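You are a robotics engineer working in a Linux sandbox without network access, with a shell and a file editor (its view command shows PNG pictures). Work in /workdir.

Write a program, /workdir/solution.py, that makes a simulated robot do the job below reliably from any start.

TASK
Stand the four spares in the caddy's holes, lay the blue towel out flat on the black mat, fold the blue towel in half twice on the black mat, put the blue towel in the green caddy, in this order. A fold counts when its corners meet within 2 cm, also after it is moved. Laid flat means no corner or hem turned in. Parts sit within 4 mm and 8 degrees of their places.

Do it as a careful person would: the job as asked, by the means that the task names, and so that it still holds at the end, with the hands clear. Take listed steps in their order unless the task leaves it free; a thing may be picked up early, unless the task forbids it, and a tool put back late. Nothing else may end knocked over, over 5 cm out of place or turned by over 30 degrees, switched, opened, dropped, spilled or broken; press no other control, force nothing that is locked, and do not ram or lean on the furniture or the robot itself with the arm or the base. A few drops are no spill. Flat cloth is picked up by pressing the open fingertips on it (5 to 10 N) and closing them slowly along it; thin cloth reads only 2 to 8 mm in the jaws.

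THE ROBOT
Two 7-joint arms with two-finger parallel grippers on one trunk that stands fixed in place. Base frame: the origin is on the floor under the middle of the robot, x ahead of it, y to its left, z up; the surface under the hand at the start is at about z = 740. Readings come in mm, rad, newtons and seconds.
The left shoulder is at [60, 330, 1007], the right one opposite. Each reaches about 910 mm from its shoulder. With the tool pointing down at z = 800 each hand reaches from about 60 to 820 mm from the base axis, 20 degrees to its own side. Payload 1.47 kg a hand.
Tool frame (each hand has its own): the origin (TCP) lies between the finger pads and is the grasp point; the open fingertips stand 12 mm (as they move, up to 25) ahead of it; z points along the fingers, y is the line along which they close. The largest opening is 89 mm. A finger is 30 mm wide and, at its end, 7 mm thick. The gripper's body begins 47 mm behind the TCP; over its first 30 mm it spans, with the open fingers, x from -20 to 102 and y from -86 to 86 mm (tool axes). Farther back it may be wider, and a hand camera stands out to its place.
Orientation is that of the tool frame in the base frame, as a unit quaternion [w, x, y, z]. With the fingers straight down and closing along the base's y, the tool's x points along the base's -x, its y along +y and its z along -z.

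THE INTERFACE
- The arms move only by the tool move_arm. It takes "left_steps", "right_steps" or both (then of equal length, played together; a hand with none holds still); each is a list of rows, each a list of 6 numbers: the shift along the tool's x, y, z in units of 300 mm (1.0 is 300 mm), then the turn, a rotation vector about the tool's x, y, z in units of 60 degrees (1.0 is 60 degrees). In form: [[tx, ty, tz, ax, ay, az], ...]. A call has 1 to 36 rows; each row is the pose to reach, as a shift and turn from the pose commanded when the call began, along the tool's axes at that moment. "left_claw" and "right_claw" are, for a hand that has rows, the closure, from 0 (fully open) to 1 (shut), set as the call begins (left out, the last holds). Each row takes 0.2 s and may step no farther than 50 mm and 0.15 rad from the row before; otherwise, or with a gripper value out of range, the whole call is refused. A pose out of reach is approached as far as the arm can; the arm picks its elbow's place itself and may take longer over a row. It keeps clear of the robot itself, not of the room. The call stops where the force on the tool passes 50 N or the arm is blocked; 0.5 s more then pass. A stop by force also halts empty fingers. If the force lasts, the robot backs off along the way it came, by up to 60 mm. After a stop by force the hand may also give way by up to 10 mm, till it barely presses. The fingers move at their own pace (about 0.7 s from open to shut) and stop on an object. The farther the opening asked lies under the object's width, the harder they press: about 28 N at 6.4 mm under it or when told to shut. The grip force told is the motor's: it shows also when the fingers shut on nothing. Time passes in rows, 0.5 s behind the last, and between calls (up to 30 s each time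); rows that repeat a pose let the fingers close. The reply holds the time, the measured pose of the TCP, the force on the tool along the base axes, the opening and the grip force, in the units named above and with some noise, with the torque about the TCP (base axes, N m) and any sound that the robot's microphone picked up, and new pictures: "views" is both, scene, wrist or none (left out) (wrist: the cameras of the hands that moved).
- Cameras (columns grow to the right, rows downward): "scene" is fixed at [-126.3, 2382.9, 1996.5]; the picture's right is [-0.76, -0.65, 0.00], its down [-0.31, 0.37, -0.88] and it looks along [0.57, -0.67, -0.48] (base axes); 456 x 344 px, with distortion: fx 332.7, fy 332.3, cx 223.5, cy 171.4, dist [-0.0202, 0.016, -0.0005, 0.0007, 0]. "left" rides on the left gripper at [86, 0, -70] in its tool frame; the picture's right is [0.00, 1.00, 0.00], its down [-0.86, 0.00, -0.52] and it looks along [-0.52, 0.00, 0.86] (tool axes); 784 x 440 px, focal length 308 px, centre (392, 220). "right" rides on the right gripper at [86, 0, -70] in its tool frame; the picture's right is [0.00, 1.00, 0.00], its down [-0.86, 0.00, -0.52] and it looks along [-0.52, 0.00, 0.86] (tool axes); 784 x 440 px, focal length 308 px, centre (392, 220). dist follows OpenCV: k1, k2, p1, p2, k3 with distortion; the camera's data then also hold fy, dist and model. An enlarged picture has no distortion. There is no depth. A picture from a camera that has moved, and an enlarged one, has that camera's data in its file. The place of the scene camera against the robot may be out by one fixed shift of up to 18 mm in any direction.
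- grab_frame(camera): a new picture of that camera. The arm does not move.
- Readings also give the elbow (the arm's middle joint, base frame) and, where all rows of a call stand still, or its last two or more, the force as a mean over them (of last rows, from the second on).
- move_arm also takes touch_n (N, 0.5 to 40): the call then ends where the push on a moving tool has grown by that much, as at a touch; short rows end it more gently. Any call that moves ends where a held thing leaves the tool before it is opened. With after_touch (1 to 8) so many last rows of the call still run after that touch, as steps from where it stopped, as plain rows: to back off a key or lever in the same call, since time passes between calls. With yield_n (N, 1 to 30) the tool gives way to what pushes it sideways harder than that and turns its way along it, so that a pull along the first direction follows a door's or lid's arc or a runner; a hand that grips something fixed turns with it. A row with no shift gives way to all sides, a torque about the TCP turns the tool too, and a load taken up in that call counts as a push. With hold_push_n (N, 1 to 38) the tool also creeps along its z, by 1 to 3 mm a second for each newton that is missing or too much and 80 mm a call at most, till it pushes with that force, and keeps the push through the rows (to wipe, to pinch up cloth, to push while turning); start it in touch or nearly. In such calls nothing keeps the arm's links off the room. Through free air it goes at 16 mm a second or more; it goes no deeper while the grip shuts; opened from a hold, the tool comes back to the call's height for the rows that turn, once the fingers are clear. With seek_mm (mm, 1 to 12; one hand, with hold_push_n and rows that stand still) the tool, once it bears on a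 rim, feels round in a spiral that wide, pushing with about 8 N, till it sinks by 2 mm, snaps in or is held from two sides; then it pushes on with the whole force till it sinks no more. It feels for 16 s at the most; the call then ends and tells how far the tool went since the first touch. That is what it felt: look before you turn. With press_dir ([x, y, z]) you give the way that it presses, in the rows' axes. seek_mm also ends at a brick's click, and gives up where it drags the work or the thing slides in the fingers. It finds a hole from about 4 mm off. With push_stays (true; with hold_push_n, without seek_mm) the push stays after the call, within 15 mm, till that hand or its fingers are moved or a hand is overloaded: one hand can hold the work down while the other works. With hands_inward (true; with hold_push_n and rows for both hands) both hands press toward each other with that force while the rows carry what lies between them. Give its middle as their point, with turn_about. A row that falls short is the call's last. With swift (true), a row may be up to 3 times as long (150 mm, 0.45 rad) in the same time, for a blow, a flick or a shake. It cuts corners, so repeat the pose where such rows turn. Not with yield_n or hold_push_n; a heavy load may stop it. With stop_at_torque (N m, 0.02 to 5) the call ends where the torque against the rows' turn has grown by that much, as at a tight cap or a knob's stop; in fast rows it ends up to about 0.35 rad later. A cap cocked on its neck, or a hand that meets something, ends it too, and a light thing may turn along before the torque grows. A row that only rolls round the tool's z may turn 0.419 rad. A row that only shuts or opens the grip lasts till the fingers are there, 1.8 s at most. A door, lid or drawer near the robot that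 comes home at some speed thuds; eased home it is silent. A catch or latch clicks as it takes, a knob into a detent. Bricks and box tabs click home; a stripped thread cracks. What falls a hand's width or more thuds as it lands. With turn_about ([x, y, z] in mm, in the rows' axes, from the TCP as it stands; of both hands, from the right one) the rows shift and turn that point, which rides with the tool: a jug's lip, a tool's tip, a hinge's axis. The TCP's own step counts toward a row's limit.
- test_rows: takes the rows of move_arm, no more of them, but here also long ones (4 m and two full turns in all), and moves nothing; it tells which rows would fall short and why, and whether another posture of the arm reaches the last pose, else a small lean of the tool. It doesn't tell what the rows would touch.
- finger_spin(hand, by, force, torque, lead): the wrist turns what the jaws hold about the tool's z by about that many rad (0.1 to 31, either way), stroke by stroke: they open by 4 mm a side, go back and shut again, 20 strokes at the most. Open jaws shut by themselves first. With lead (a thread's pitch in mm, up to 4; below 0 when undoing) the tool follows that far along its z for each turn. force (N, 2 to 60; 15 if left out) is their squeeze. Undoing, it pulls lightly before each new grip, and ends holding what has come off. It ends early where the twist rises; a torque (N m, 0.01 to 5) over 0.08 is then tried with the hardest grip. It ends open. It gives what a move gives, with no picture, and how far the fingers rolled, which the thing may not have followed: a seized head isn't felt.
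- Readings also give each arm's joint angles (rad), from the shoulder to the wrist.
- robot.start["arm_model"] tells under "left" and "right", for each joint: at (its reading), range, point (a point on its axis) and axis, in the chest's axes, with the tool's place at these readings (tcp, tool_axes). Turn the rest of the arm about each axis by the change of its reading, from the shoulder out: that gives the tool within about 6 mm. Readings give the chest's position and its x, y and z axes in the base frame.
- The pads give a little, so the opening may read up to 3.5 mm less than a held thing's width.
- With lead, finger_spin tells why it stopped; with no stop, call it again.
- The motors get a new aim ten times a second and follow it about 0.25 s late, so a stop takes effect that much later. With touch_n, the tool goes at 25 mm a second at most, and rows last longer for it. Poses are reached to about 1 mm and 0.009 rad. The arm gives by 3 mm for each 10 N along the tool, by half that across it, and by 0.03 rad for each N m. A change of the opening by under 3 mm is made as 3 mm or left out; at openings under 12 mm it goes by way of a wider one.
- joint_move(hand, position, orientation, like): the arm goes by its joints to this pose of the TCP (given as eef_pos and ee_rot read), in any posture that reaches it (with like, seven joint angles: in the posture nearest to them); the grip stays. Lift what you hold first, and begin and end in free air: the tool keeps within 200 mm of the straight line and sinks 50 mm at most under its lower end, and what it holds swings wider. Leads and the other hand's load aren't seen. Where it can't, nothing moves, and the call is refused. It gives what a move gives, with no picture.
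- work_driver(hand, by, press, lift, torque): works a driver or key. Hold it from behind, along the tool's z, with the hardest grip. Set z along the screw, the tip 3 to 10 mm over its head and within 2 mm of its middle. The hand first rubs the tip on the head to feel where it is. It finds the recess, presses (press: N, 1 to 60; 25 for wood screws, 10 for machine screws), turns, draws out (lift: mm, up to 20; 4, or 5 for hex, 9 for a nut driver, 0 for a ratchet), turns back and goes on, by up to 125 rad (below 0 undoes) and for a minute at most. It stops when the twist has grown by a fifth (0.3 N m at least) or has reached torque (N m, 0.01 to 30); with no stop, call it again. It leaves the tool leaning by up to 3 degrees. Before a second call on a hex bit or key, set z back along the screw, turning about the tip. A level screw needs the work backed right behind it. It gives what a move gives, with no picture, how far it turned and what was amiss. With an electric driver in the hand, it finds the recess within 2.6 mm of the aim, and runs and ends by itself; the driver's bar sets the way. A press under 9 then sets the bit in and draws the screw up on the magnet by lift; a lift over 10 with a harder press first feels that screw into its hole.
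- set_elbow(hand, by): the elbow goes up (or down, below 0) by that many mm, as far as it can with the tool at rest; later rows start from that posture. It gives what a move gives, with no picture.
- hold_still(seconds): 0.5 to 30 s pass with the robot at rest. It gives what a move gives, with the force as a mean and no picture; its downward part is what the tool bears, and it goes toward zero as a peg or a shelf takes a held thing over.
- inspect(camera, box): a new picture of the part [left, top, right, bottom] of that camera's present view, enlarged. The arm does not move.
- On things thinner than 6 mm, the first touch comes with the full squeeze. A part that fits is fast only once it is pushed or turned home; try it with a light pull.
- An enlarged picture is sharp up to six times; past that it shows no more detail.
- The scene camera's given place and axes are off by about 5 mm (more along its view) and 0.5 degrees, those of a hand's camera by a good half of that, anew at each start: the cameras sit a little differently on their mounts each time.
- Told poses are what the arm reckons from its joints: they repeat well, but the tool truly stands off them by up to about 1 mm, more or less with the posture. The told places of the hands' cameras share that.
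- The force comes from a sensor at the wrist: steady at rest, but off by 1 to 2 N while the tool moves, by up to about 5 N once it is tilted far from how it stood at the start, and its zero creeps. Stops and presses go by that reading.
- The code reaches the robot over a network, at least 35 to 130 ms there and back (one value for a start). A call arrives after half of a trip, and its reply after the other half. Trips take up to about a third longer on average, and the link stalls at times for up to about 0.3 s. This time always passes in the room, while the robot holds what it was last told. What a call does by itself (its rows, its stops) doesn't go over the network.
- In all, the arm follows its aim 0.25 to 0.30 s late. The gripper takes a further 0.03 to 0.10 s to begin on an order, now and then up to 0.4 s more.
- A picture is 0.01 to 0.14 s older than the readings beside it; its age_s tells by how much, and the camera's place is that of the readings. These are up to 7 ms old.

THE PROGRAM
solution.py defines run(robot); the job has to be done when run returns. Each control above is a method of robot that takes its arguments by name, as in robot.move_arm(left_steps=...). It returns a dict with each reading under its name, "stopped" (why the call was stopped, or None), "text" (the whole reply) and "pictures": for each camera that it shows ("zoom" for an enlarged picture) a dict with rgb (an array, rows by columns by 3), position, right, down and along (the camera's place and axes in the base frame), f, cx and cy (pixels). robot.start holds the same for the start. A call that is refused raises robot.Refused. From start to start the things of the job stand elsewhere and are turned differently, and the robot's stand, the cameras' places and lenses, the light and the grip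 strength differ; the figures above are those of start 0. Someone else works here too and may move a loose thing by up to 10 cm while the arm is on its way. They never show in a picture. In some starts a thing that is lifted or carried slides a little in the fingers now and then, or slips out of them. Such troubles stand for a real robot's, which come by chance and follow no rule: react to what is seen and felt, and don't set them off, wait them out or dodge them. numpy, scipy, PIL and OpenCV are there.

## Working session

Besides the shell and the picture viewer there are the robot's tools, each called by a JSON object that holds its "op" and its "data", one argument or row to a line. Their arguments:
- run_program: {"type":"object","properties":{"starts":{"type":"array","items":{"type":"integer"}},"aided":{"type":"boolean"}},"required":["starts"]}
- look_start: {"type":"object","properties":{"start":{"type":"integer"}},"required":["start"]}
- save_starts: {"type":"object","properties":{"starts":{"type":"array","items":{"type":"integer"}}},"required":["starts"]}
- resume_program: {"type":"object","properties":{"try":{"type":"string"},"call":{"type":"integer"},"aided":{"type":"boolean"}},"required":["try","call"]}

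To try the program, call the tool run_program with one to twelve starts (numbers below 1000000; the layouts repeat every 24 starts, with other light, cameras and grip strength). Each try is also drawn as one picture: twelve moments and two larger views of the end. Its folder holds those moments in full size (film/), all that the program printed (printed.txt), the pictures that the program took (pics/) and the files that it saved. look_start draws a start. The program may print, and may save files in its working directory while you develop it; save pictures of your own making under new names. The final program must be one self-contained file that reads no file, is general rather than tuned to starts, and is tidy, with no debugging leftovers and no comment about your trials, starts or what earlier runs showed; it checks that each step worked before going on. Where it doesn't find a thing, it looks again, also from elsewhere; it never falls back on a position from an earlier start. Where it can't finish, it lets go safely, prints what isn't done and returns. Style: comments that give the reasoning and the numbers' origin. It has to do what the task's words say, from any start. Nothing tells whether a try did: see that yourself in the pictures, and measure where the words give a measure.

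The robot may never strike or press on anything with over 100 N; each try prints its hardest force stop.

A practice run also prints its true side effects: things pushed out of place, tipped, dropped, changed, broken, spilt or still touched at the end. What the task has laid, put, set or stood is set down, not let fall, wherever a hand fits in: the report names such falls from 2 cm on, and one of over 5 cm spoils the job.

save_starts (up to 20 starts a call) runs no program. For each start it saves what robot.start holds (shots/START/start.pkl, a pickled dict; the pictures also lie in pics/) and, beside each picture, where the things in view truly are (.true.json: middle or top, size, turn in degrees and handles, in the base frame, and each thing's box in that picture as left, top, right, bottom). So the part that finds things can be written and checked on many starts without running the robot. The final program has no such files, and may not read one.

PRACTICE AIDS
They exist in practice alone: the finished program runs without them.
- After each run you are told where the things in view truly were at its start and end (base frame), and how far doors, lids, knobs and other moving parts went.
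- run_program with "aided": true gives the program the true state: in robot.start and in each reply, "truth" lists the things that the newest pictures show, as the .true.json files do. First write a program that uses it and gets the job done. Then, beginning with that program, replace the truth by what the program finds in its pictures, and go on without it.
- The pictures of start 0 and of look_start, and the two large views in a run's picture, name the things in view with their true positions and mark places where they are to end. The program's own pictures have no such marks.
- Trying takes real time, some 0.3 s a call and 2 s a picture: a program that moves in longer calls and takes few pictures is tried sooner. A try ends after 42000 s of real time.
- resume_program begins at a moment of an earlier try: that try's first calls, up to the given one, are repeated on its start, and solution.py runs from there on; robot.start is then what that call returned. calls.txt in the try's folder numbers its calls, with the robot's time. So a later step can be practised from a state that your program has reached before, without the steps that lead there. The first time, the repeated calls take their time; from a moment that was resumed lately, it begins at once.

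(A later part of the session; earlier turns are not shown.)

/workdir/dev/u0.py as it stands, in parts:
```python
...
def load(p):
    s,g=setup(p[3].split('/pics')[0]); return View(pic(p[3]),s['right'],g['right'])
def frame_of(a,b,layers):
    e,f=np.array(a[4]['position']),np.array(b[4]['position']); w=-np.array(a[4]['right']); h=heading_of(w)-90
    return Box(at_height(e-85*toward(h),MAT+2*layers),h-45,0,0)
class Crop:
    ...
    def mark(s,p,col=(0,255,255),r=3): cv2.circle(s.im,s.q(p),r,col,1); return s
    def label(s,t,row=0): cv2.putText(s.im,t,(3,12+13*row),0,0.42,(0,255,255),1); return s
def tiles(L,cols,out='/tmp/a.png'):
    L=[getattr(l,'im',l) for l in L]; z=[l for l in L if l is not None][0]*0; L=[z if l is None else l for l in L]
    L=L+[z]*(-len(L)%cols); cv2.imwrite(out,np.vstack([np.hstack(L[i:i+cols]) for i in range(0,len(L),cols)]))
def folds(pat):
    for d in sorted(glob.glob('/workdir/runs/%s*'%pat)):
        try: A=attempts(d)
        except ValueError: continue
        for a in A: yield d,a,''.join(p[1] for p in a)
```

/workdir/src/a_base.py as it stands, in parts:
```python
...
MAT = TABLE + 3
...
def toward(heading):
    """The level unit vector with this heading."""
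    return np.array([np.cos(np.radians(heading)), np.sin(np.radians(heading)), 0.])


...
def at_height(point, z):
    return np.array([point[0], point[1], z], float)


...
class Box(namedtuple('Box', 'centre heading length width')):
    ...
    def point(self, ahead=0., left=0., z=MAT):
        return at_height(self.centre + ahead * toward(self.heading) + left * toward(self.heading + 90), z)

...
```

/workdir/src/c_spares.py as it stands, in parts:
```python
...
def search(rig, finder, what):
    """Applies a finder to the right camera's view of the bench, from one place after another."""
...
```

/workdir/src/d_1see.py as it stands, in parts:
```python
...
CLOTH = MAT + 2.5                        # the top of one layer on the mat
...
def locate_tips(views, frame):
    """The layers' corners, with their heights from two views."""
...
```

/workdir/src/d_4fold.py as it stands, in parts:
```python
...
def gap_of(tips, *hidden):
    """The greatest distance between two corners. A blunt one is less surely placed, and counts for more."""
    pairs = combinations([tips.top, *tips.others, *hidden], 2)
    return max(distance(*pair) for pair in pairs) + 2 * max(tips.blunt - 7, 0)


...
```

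View /tmp/a.png

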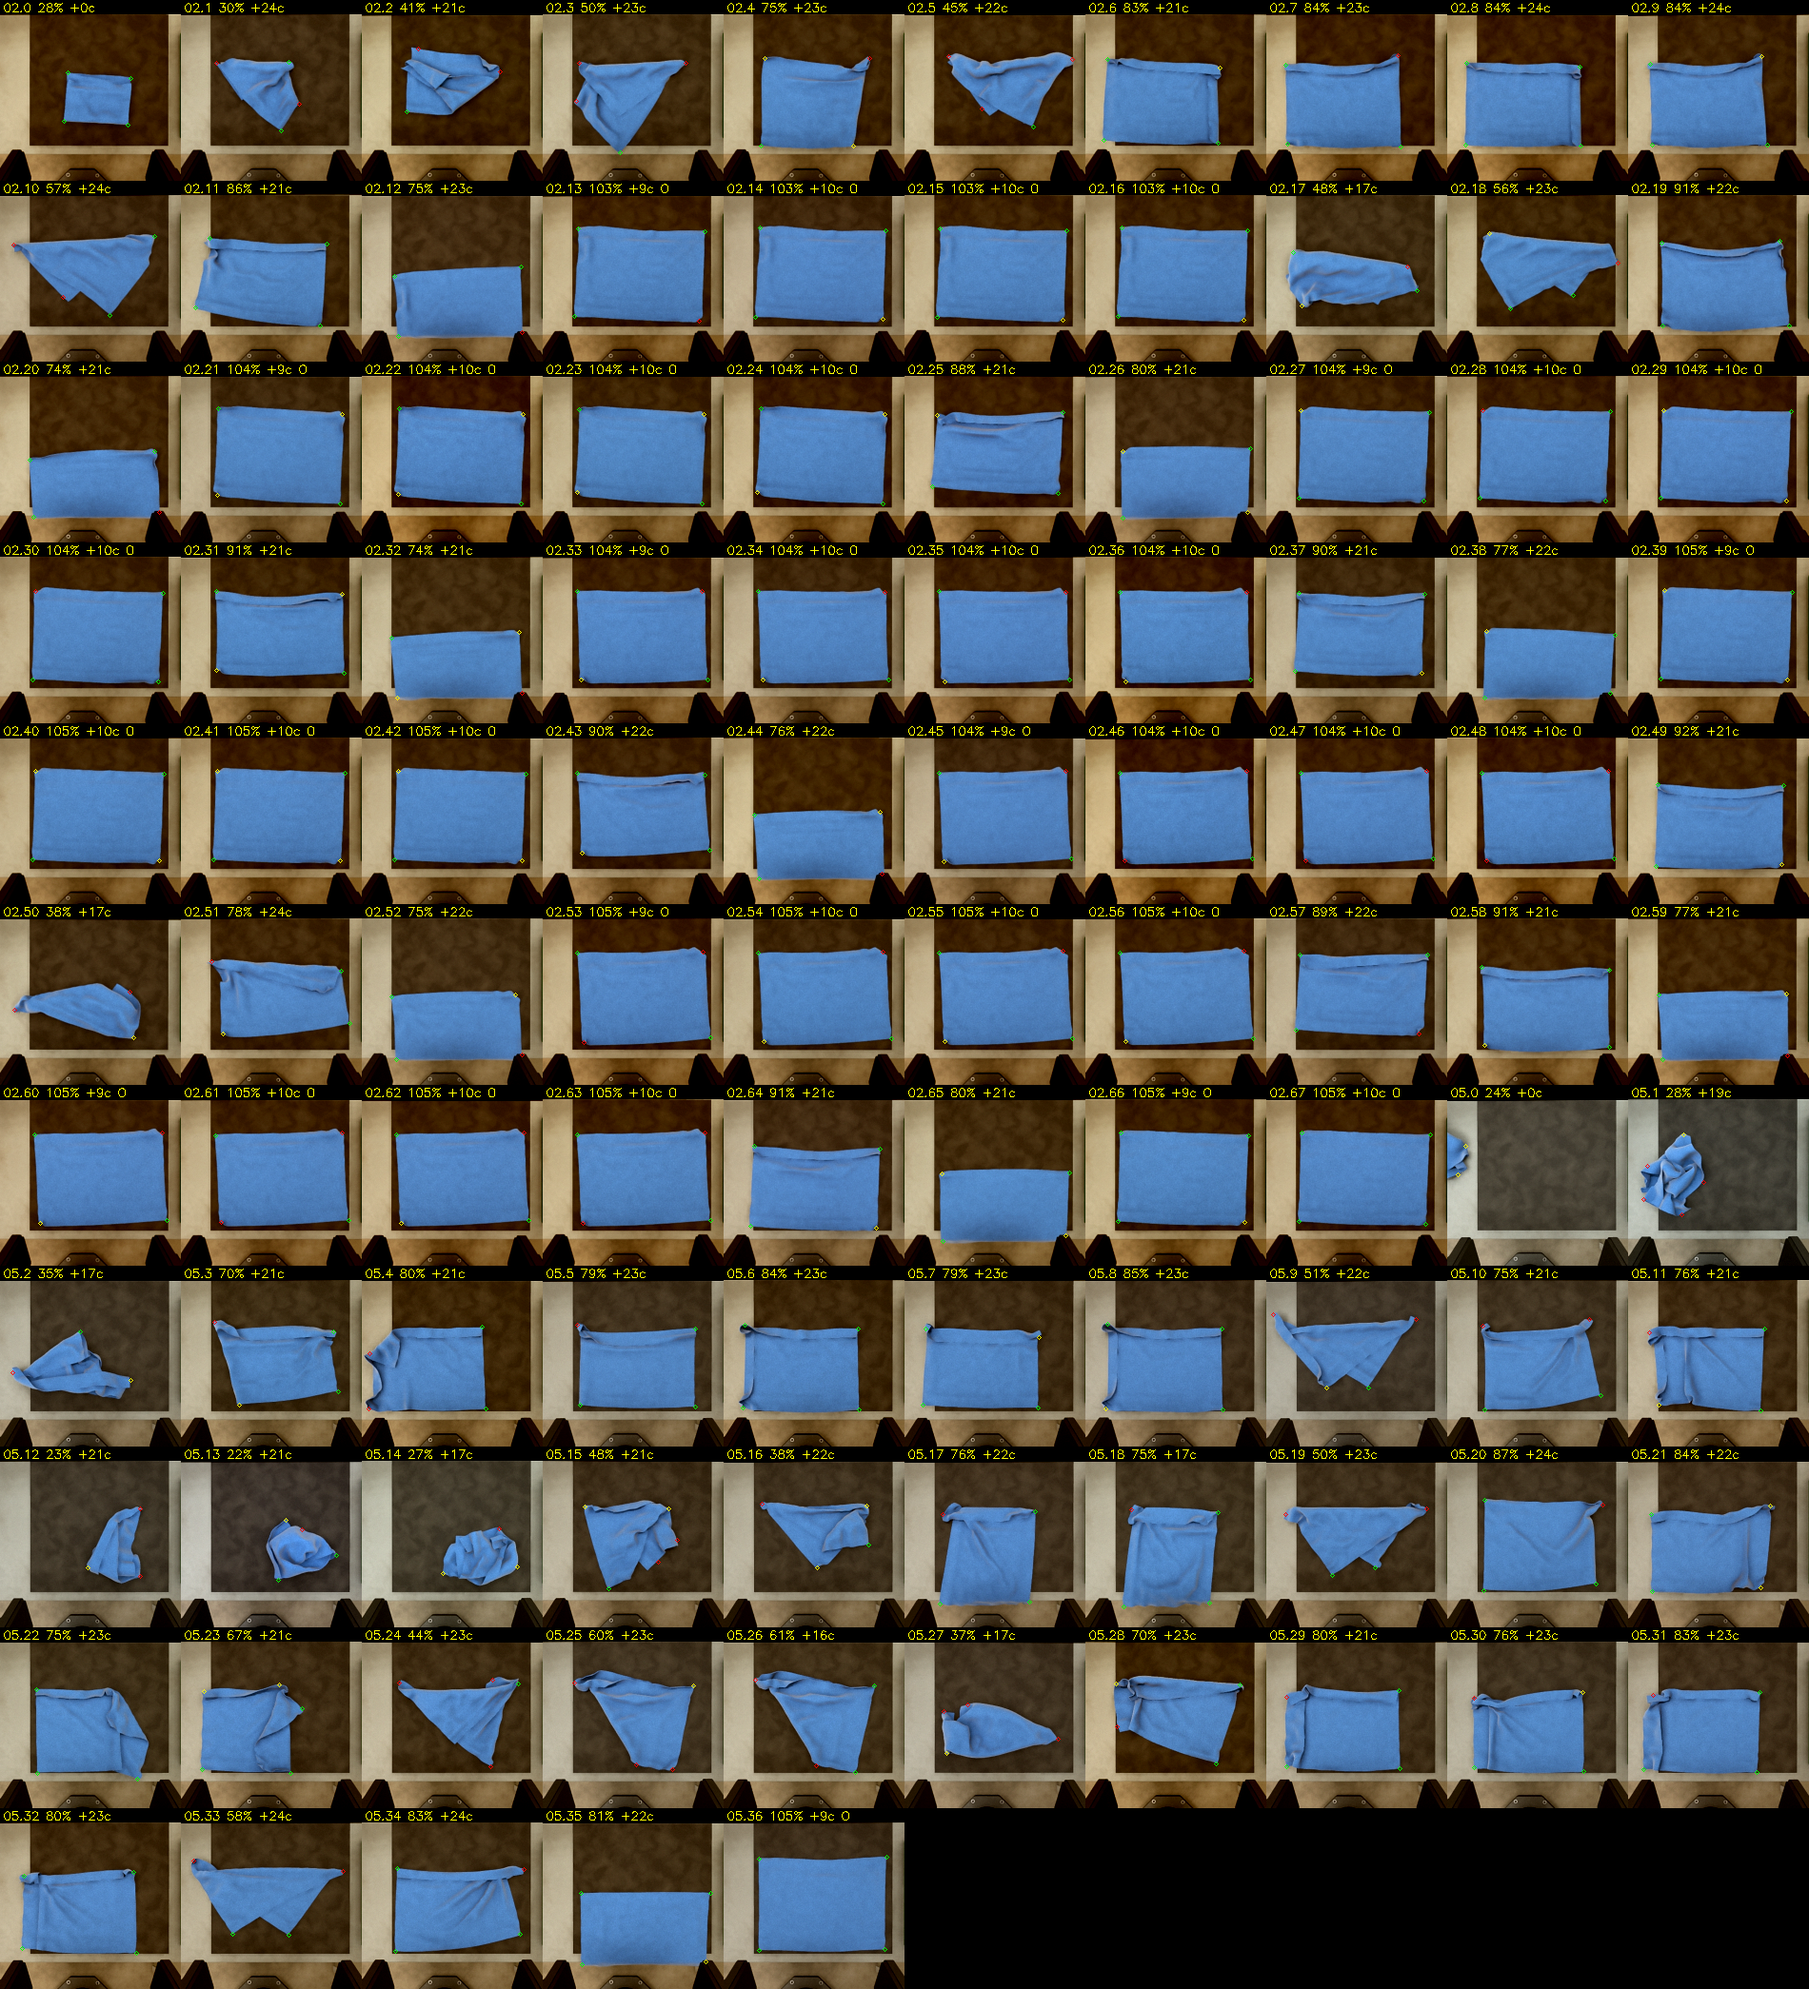

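```bash
cd /workdir/dev && cat > u6.py <<'E'
from u0 import *
L=[]
for d,a,s in folds('124'):
    if 'Z' not in s or d[-2:] not in sys.argv[1].split(','): continue
    j=s.index('CCz'); k=s.index('h')-2
    f=frame_of(a[k],a[k+1],2); t=locate_tips([load(a[k]),load(a[k+1])],f); low=max(t.others,key=lambda p:p@toward(f.heading+65))
    row=[]
    ii=list(range(j+2,s.index('S'),2))+list(range(s.index('Z'),s.rindex('Z'),2))
    for i in ii:
        f=frame_of(a[i],a[i+1],4); V=[load(a[i]),load(a[i+1])]; t=locate_tips(V,f)
        c=Crop(V[0],f.point(-15,-15),35,280,gain=2).mark(t.top,(0,255,0)).mark(at_height(low,CLOTH),(0,0,255))
        for o in t.others: c.mark(o)
        row.append(c.label('%s #%d %s g%.0f b%.1f z%.0f'%(d[-2:],a[i][0],s[i],gap_of(t,t.top),t.blunt,t.top[2]-MAT)).label(str(np.round([t.top]+t.others).astype(int).tolist()).replace(' ',''),1))
    L+=row+[None]*(6-len(row))
tiles(L,6)
E
python u6.py 03,11,02,07
```

```text
(no output)
```

View /tmp/a.png

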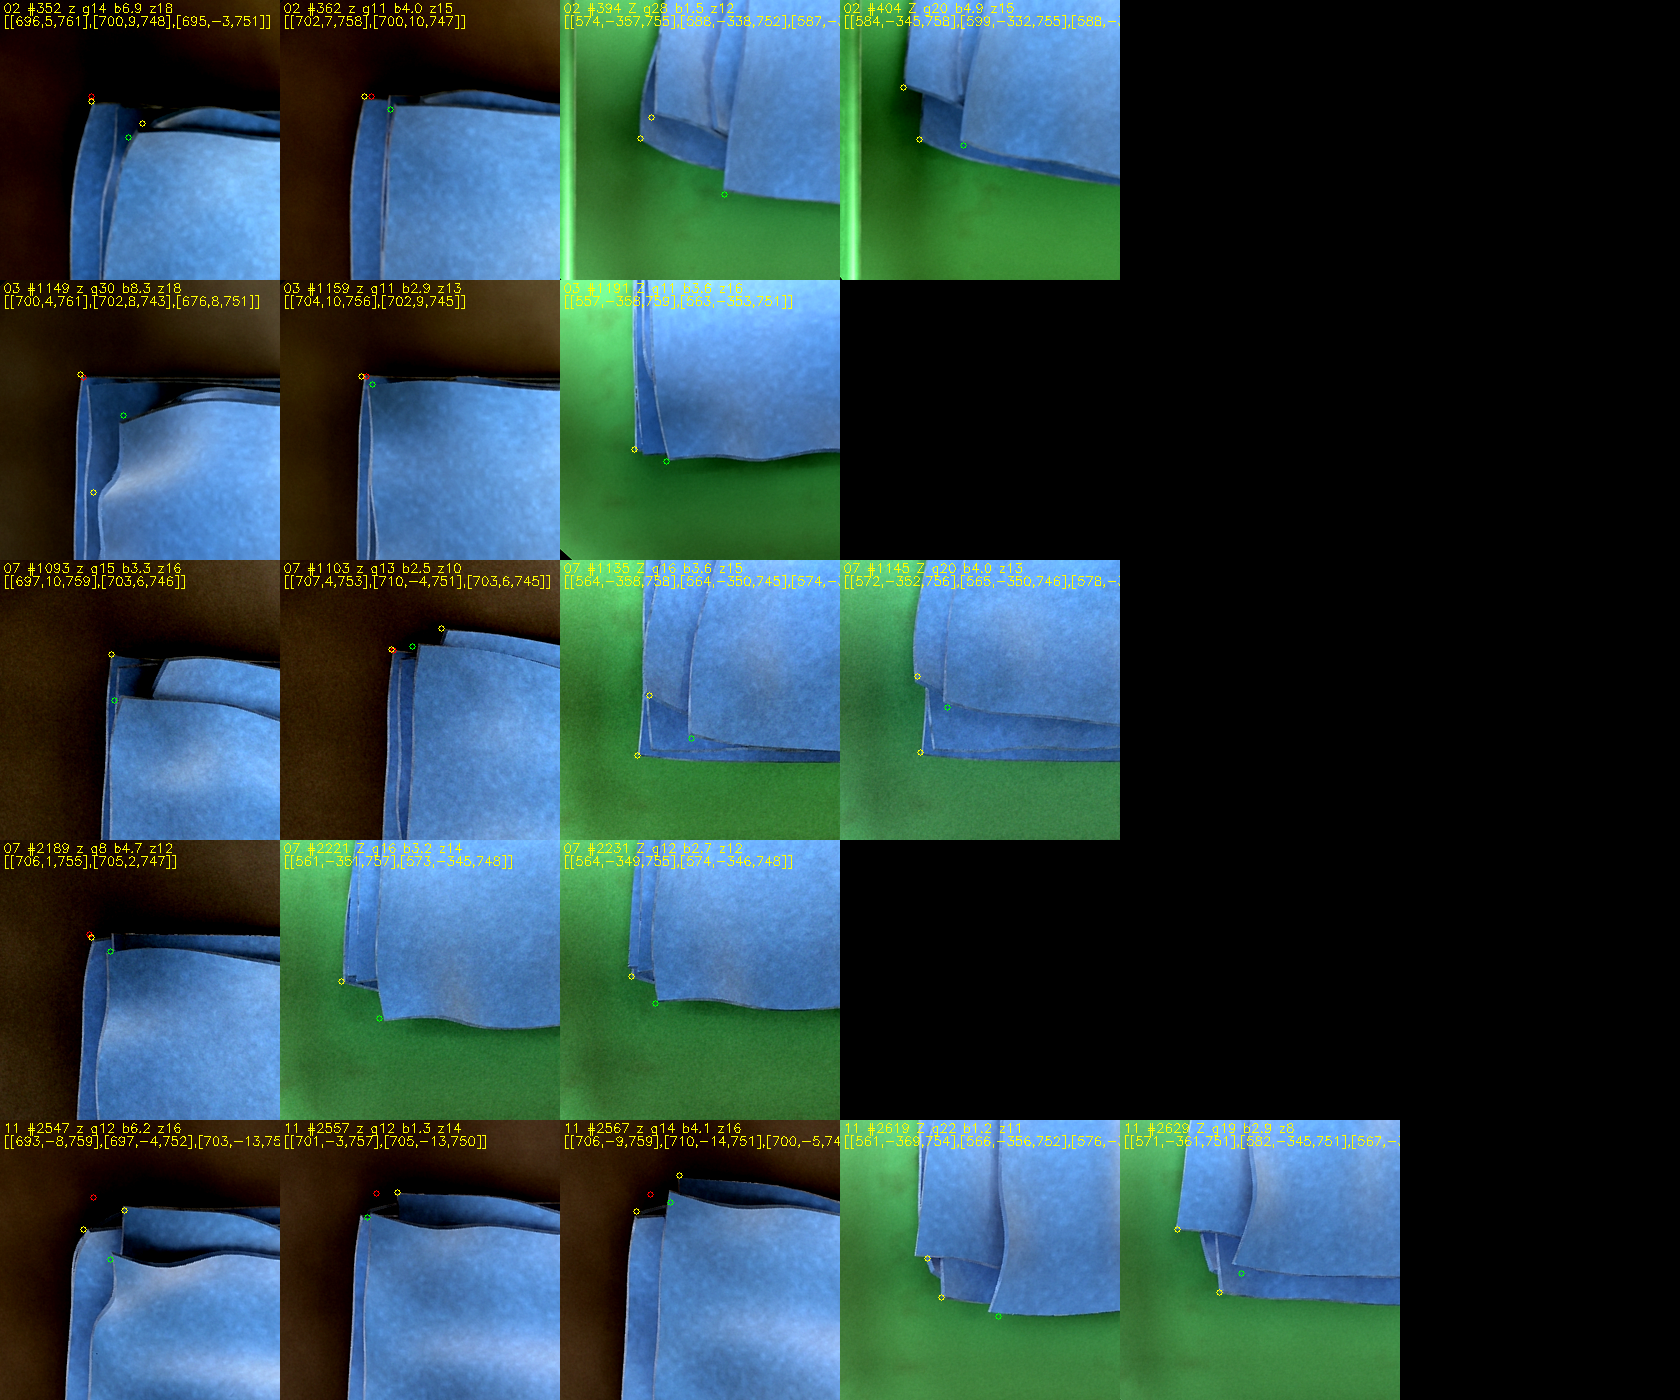

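```bash
cd /workdir/dev && ls -d ../runs/1[0-2]* | sed 's/.*\///;s/_.*//' | uniq -c | awk '$1>3{printf $2" "}'; echo; cat > u7.py <<'E'
import glob,re,sys,numpy as np
R=[]
for d in sorted(d for p in sys.argv[1].split(',') for d in glob.glob('../runs/%s*'%p)):
    last=None; first=True; rows=[]
    for l in open(d+'/notes.txt'):
        m=re.search(r' ST (tips far|hems|tips pile|scraped|laid|tips caddy).* N (\[.*?\]) F (\[.*?\]) (\[\[.*\]\])',l)
        if not m: continue
        k=m.group(1); N,F,C=(np.array(eval(m.group(i))) for i in (2,3,4))
        if k in('tips far','hems'): last=(N,F,C); first=True
        elif k=='tips pile':
            if first: rows.append([last,(N,F,C),(N,F,C),None]); first=False
            else: rows[-1][2]=(N,F,C)
        elif k=='laid': rows[-1][3]=(N,F,C)
    for a,b,c,e in rows:
        f=lambda v:'%3d %3d %3d'%tuple(v); g=lambda C:max(np.linalg.norm(p-q) for p in C for q in C)
        print(d[-2:],'half N',f(a[0]),'F',f(a[1]),'| land N',f(b[0]),'F',f(b[1]),'top',f(b[2][1]-b[2][3]),'| end N',f(c[0]),'F',f(c[1]),'top',f(c[2][1]-c[2][3]),'g%.0f'%g(c[2]),'laid g%.0f'%g(e[2]) if e else '')
        R.append(np.r_[a[0],a[1],b[0],b[1],b[2][1]-b[2][3],c[0],c[1],c[2][1]-c[2][3]])
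print(np.median(R,0).reshape(-1,3).tolist())
E
python u7.py 123
```

```text
100 108 123 124 
84 half N   6 -10  33 F  -1   3   4 | land N  -2 -20 -12 F   1   1   2 top  -2   3  27 | end N  -3 -29  13 F   8  -9   0 top   9  -5   1 g37 laid g30
85 half N   2   0   8 F  -1   1   8 | land N   2   1  -2 F  -3   0   4 top   8  -6  10 | end N   2   1  -2 F  -3   0   4 top   8  -6  10 g14 laid g12
85 half N  16  10  11 F  -1   1   2 | land N  -9   8  -5 F  -2   2   1 top   0  -5  21 | end N  -9   6  -2 F  -2   2   1 top   3  -4  13 g14 laid g14
86 half N  -2   1   8 F  -1   1  10 | land N   4   1  -7 F  -2   0   5 top   0  -4  14 | end N   1   1  -8 F  -1  -1   4 top   7  -7   9 g13 laid g13
88 half N  13   8  11 F   4  -2   6 | land N  -1   9  -4 F   6  -7   5 top  12 -10  11 | end N  -1   9  -4 F   6  -7   5 top  12 -10  11 g19 laid g11
88 half N  -5   0   3 F  -1  -1   8 | land N  12   3   0 F  -5   0   4 top   2  -4  12 | end N  12   3   0 F  -5   0   4 top   2  -4  12 g21 laid g31
90 half N  14  -1  22 F  -1   0   2 | land N -10   0  -5 F   2  -3   1 top   3  -4  18 | end N  -7  -1  -2 F   4  -5   2 top   8  -2   9 g12 laid g12
90 half N  -9   1  13 F   0  -1  10 | land N  21   7 -20 F  19  -3   6 top  10 -13  21 | end N  12   3 -12 F  13  -1   6 top  12  -7  13 g24 laid g15
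91 half N  -2  -2   7 F  -2   3   4 | land N   2  -2  -1 F  -2   3   2 top  -1  -1   8 | end N   2  -2  -2 F   0   2   2 top   8  -5   7 g14 laid g14
91 half N  -4  -5   4 F  -1  -1   3 | land N   4  -2  -4 F  -2   0   1 top   7  -4   6 | end N   4  -2  -4 F  -2   0   1 top   7  -4   6 g14 laid g12
92 half N  -1  -1   6 F  -1  -6   4 | land N   1  -1  -7 F   0  -6   1 top   6  -6   9 | end N  -1  -3  -3 F  -1  -6   2 top   7  -4   4 g9 laid g11
92 half N  -1  -8  -2 F  -1   2   9 | land N  14 -10   0 F -11   9   7 top  -3   0  11 | end N  14 -10   0 F -11   9   7 top  -3   0  11 g29 laid g26
94 half N  -2  -2   9 F   0  -2   7 | land N   0   0  -3 F   0  -3   8 top   3  -3  13 | end N  -1  -2  -1 F   1  -4   1 top   6  -1   4 g7 laid g9
94 half N -13 -11   0 F   0  12   8 | land N  -3 -21   3 F   3   9   3 top  13  31   8 | end N  -3 -21   0 F   0   5   3 top   9  25  12 g29 laid g42
95 half N  -8   2   7 F  -2   1   5 | land N  10   1 -12 F   0   0   2 top   0   1  14 | end N   8  -3  -7 F  -1  -4   2 top   3   1   9 g12 laid g12
95 half N  -5   0   7 F  -1   0   2 | land N   9   4  -9 F  -1  -2   4 top  -3  -2  15 | end N   6   4 -10 F  -1  -2   2 top   3  -4  13 g14 laid g16
[[-2.0, -0.5, 7.5], [-1.0, 0.5, 5.5], [2.0, 0.5, -4.5], [-0.5, 0.0, 3.5], [2.5, -4.0, 12.5], [1.5, -1.5, -2.0], [-1.0, -1.0, 2.0], [7.0, -4.0, 9.5]]
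```

```bash
cd /workdir/dev && cat > u8.py <<'E'
from u0 import *
L=[]
for d,a,s in folds('124'):
    if 'CCz' not in s: continue
    j=s.index('CCz'); k=s.rindex('hh'); f=frame_of(a[k],a[k+1],2)
    L.append(Crop(load(a[k]),f.point(-25,-10),35,160,gain=2).label('%s #%d %s'%(d[-2:],a[j][0],'ok' if 'S' in s else 'BAD')))
    i=j+2; f=frame_of(a[i],a[i+1],4)
    L.append(Crop(load(a[i+1]),f.point(-18,-18),35,160,gain=2))
tiles(L,12)
E
python u8.py
```

```text
(no output)
```

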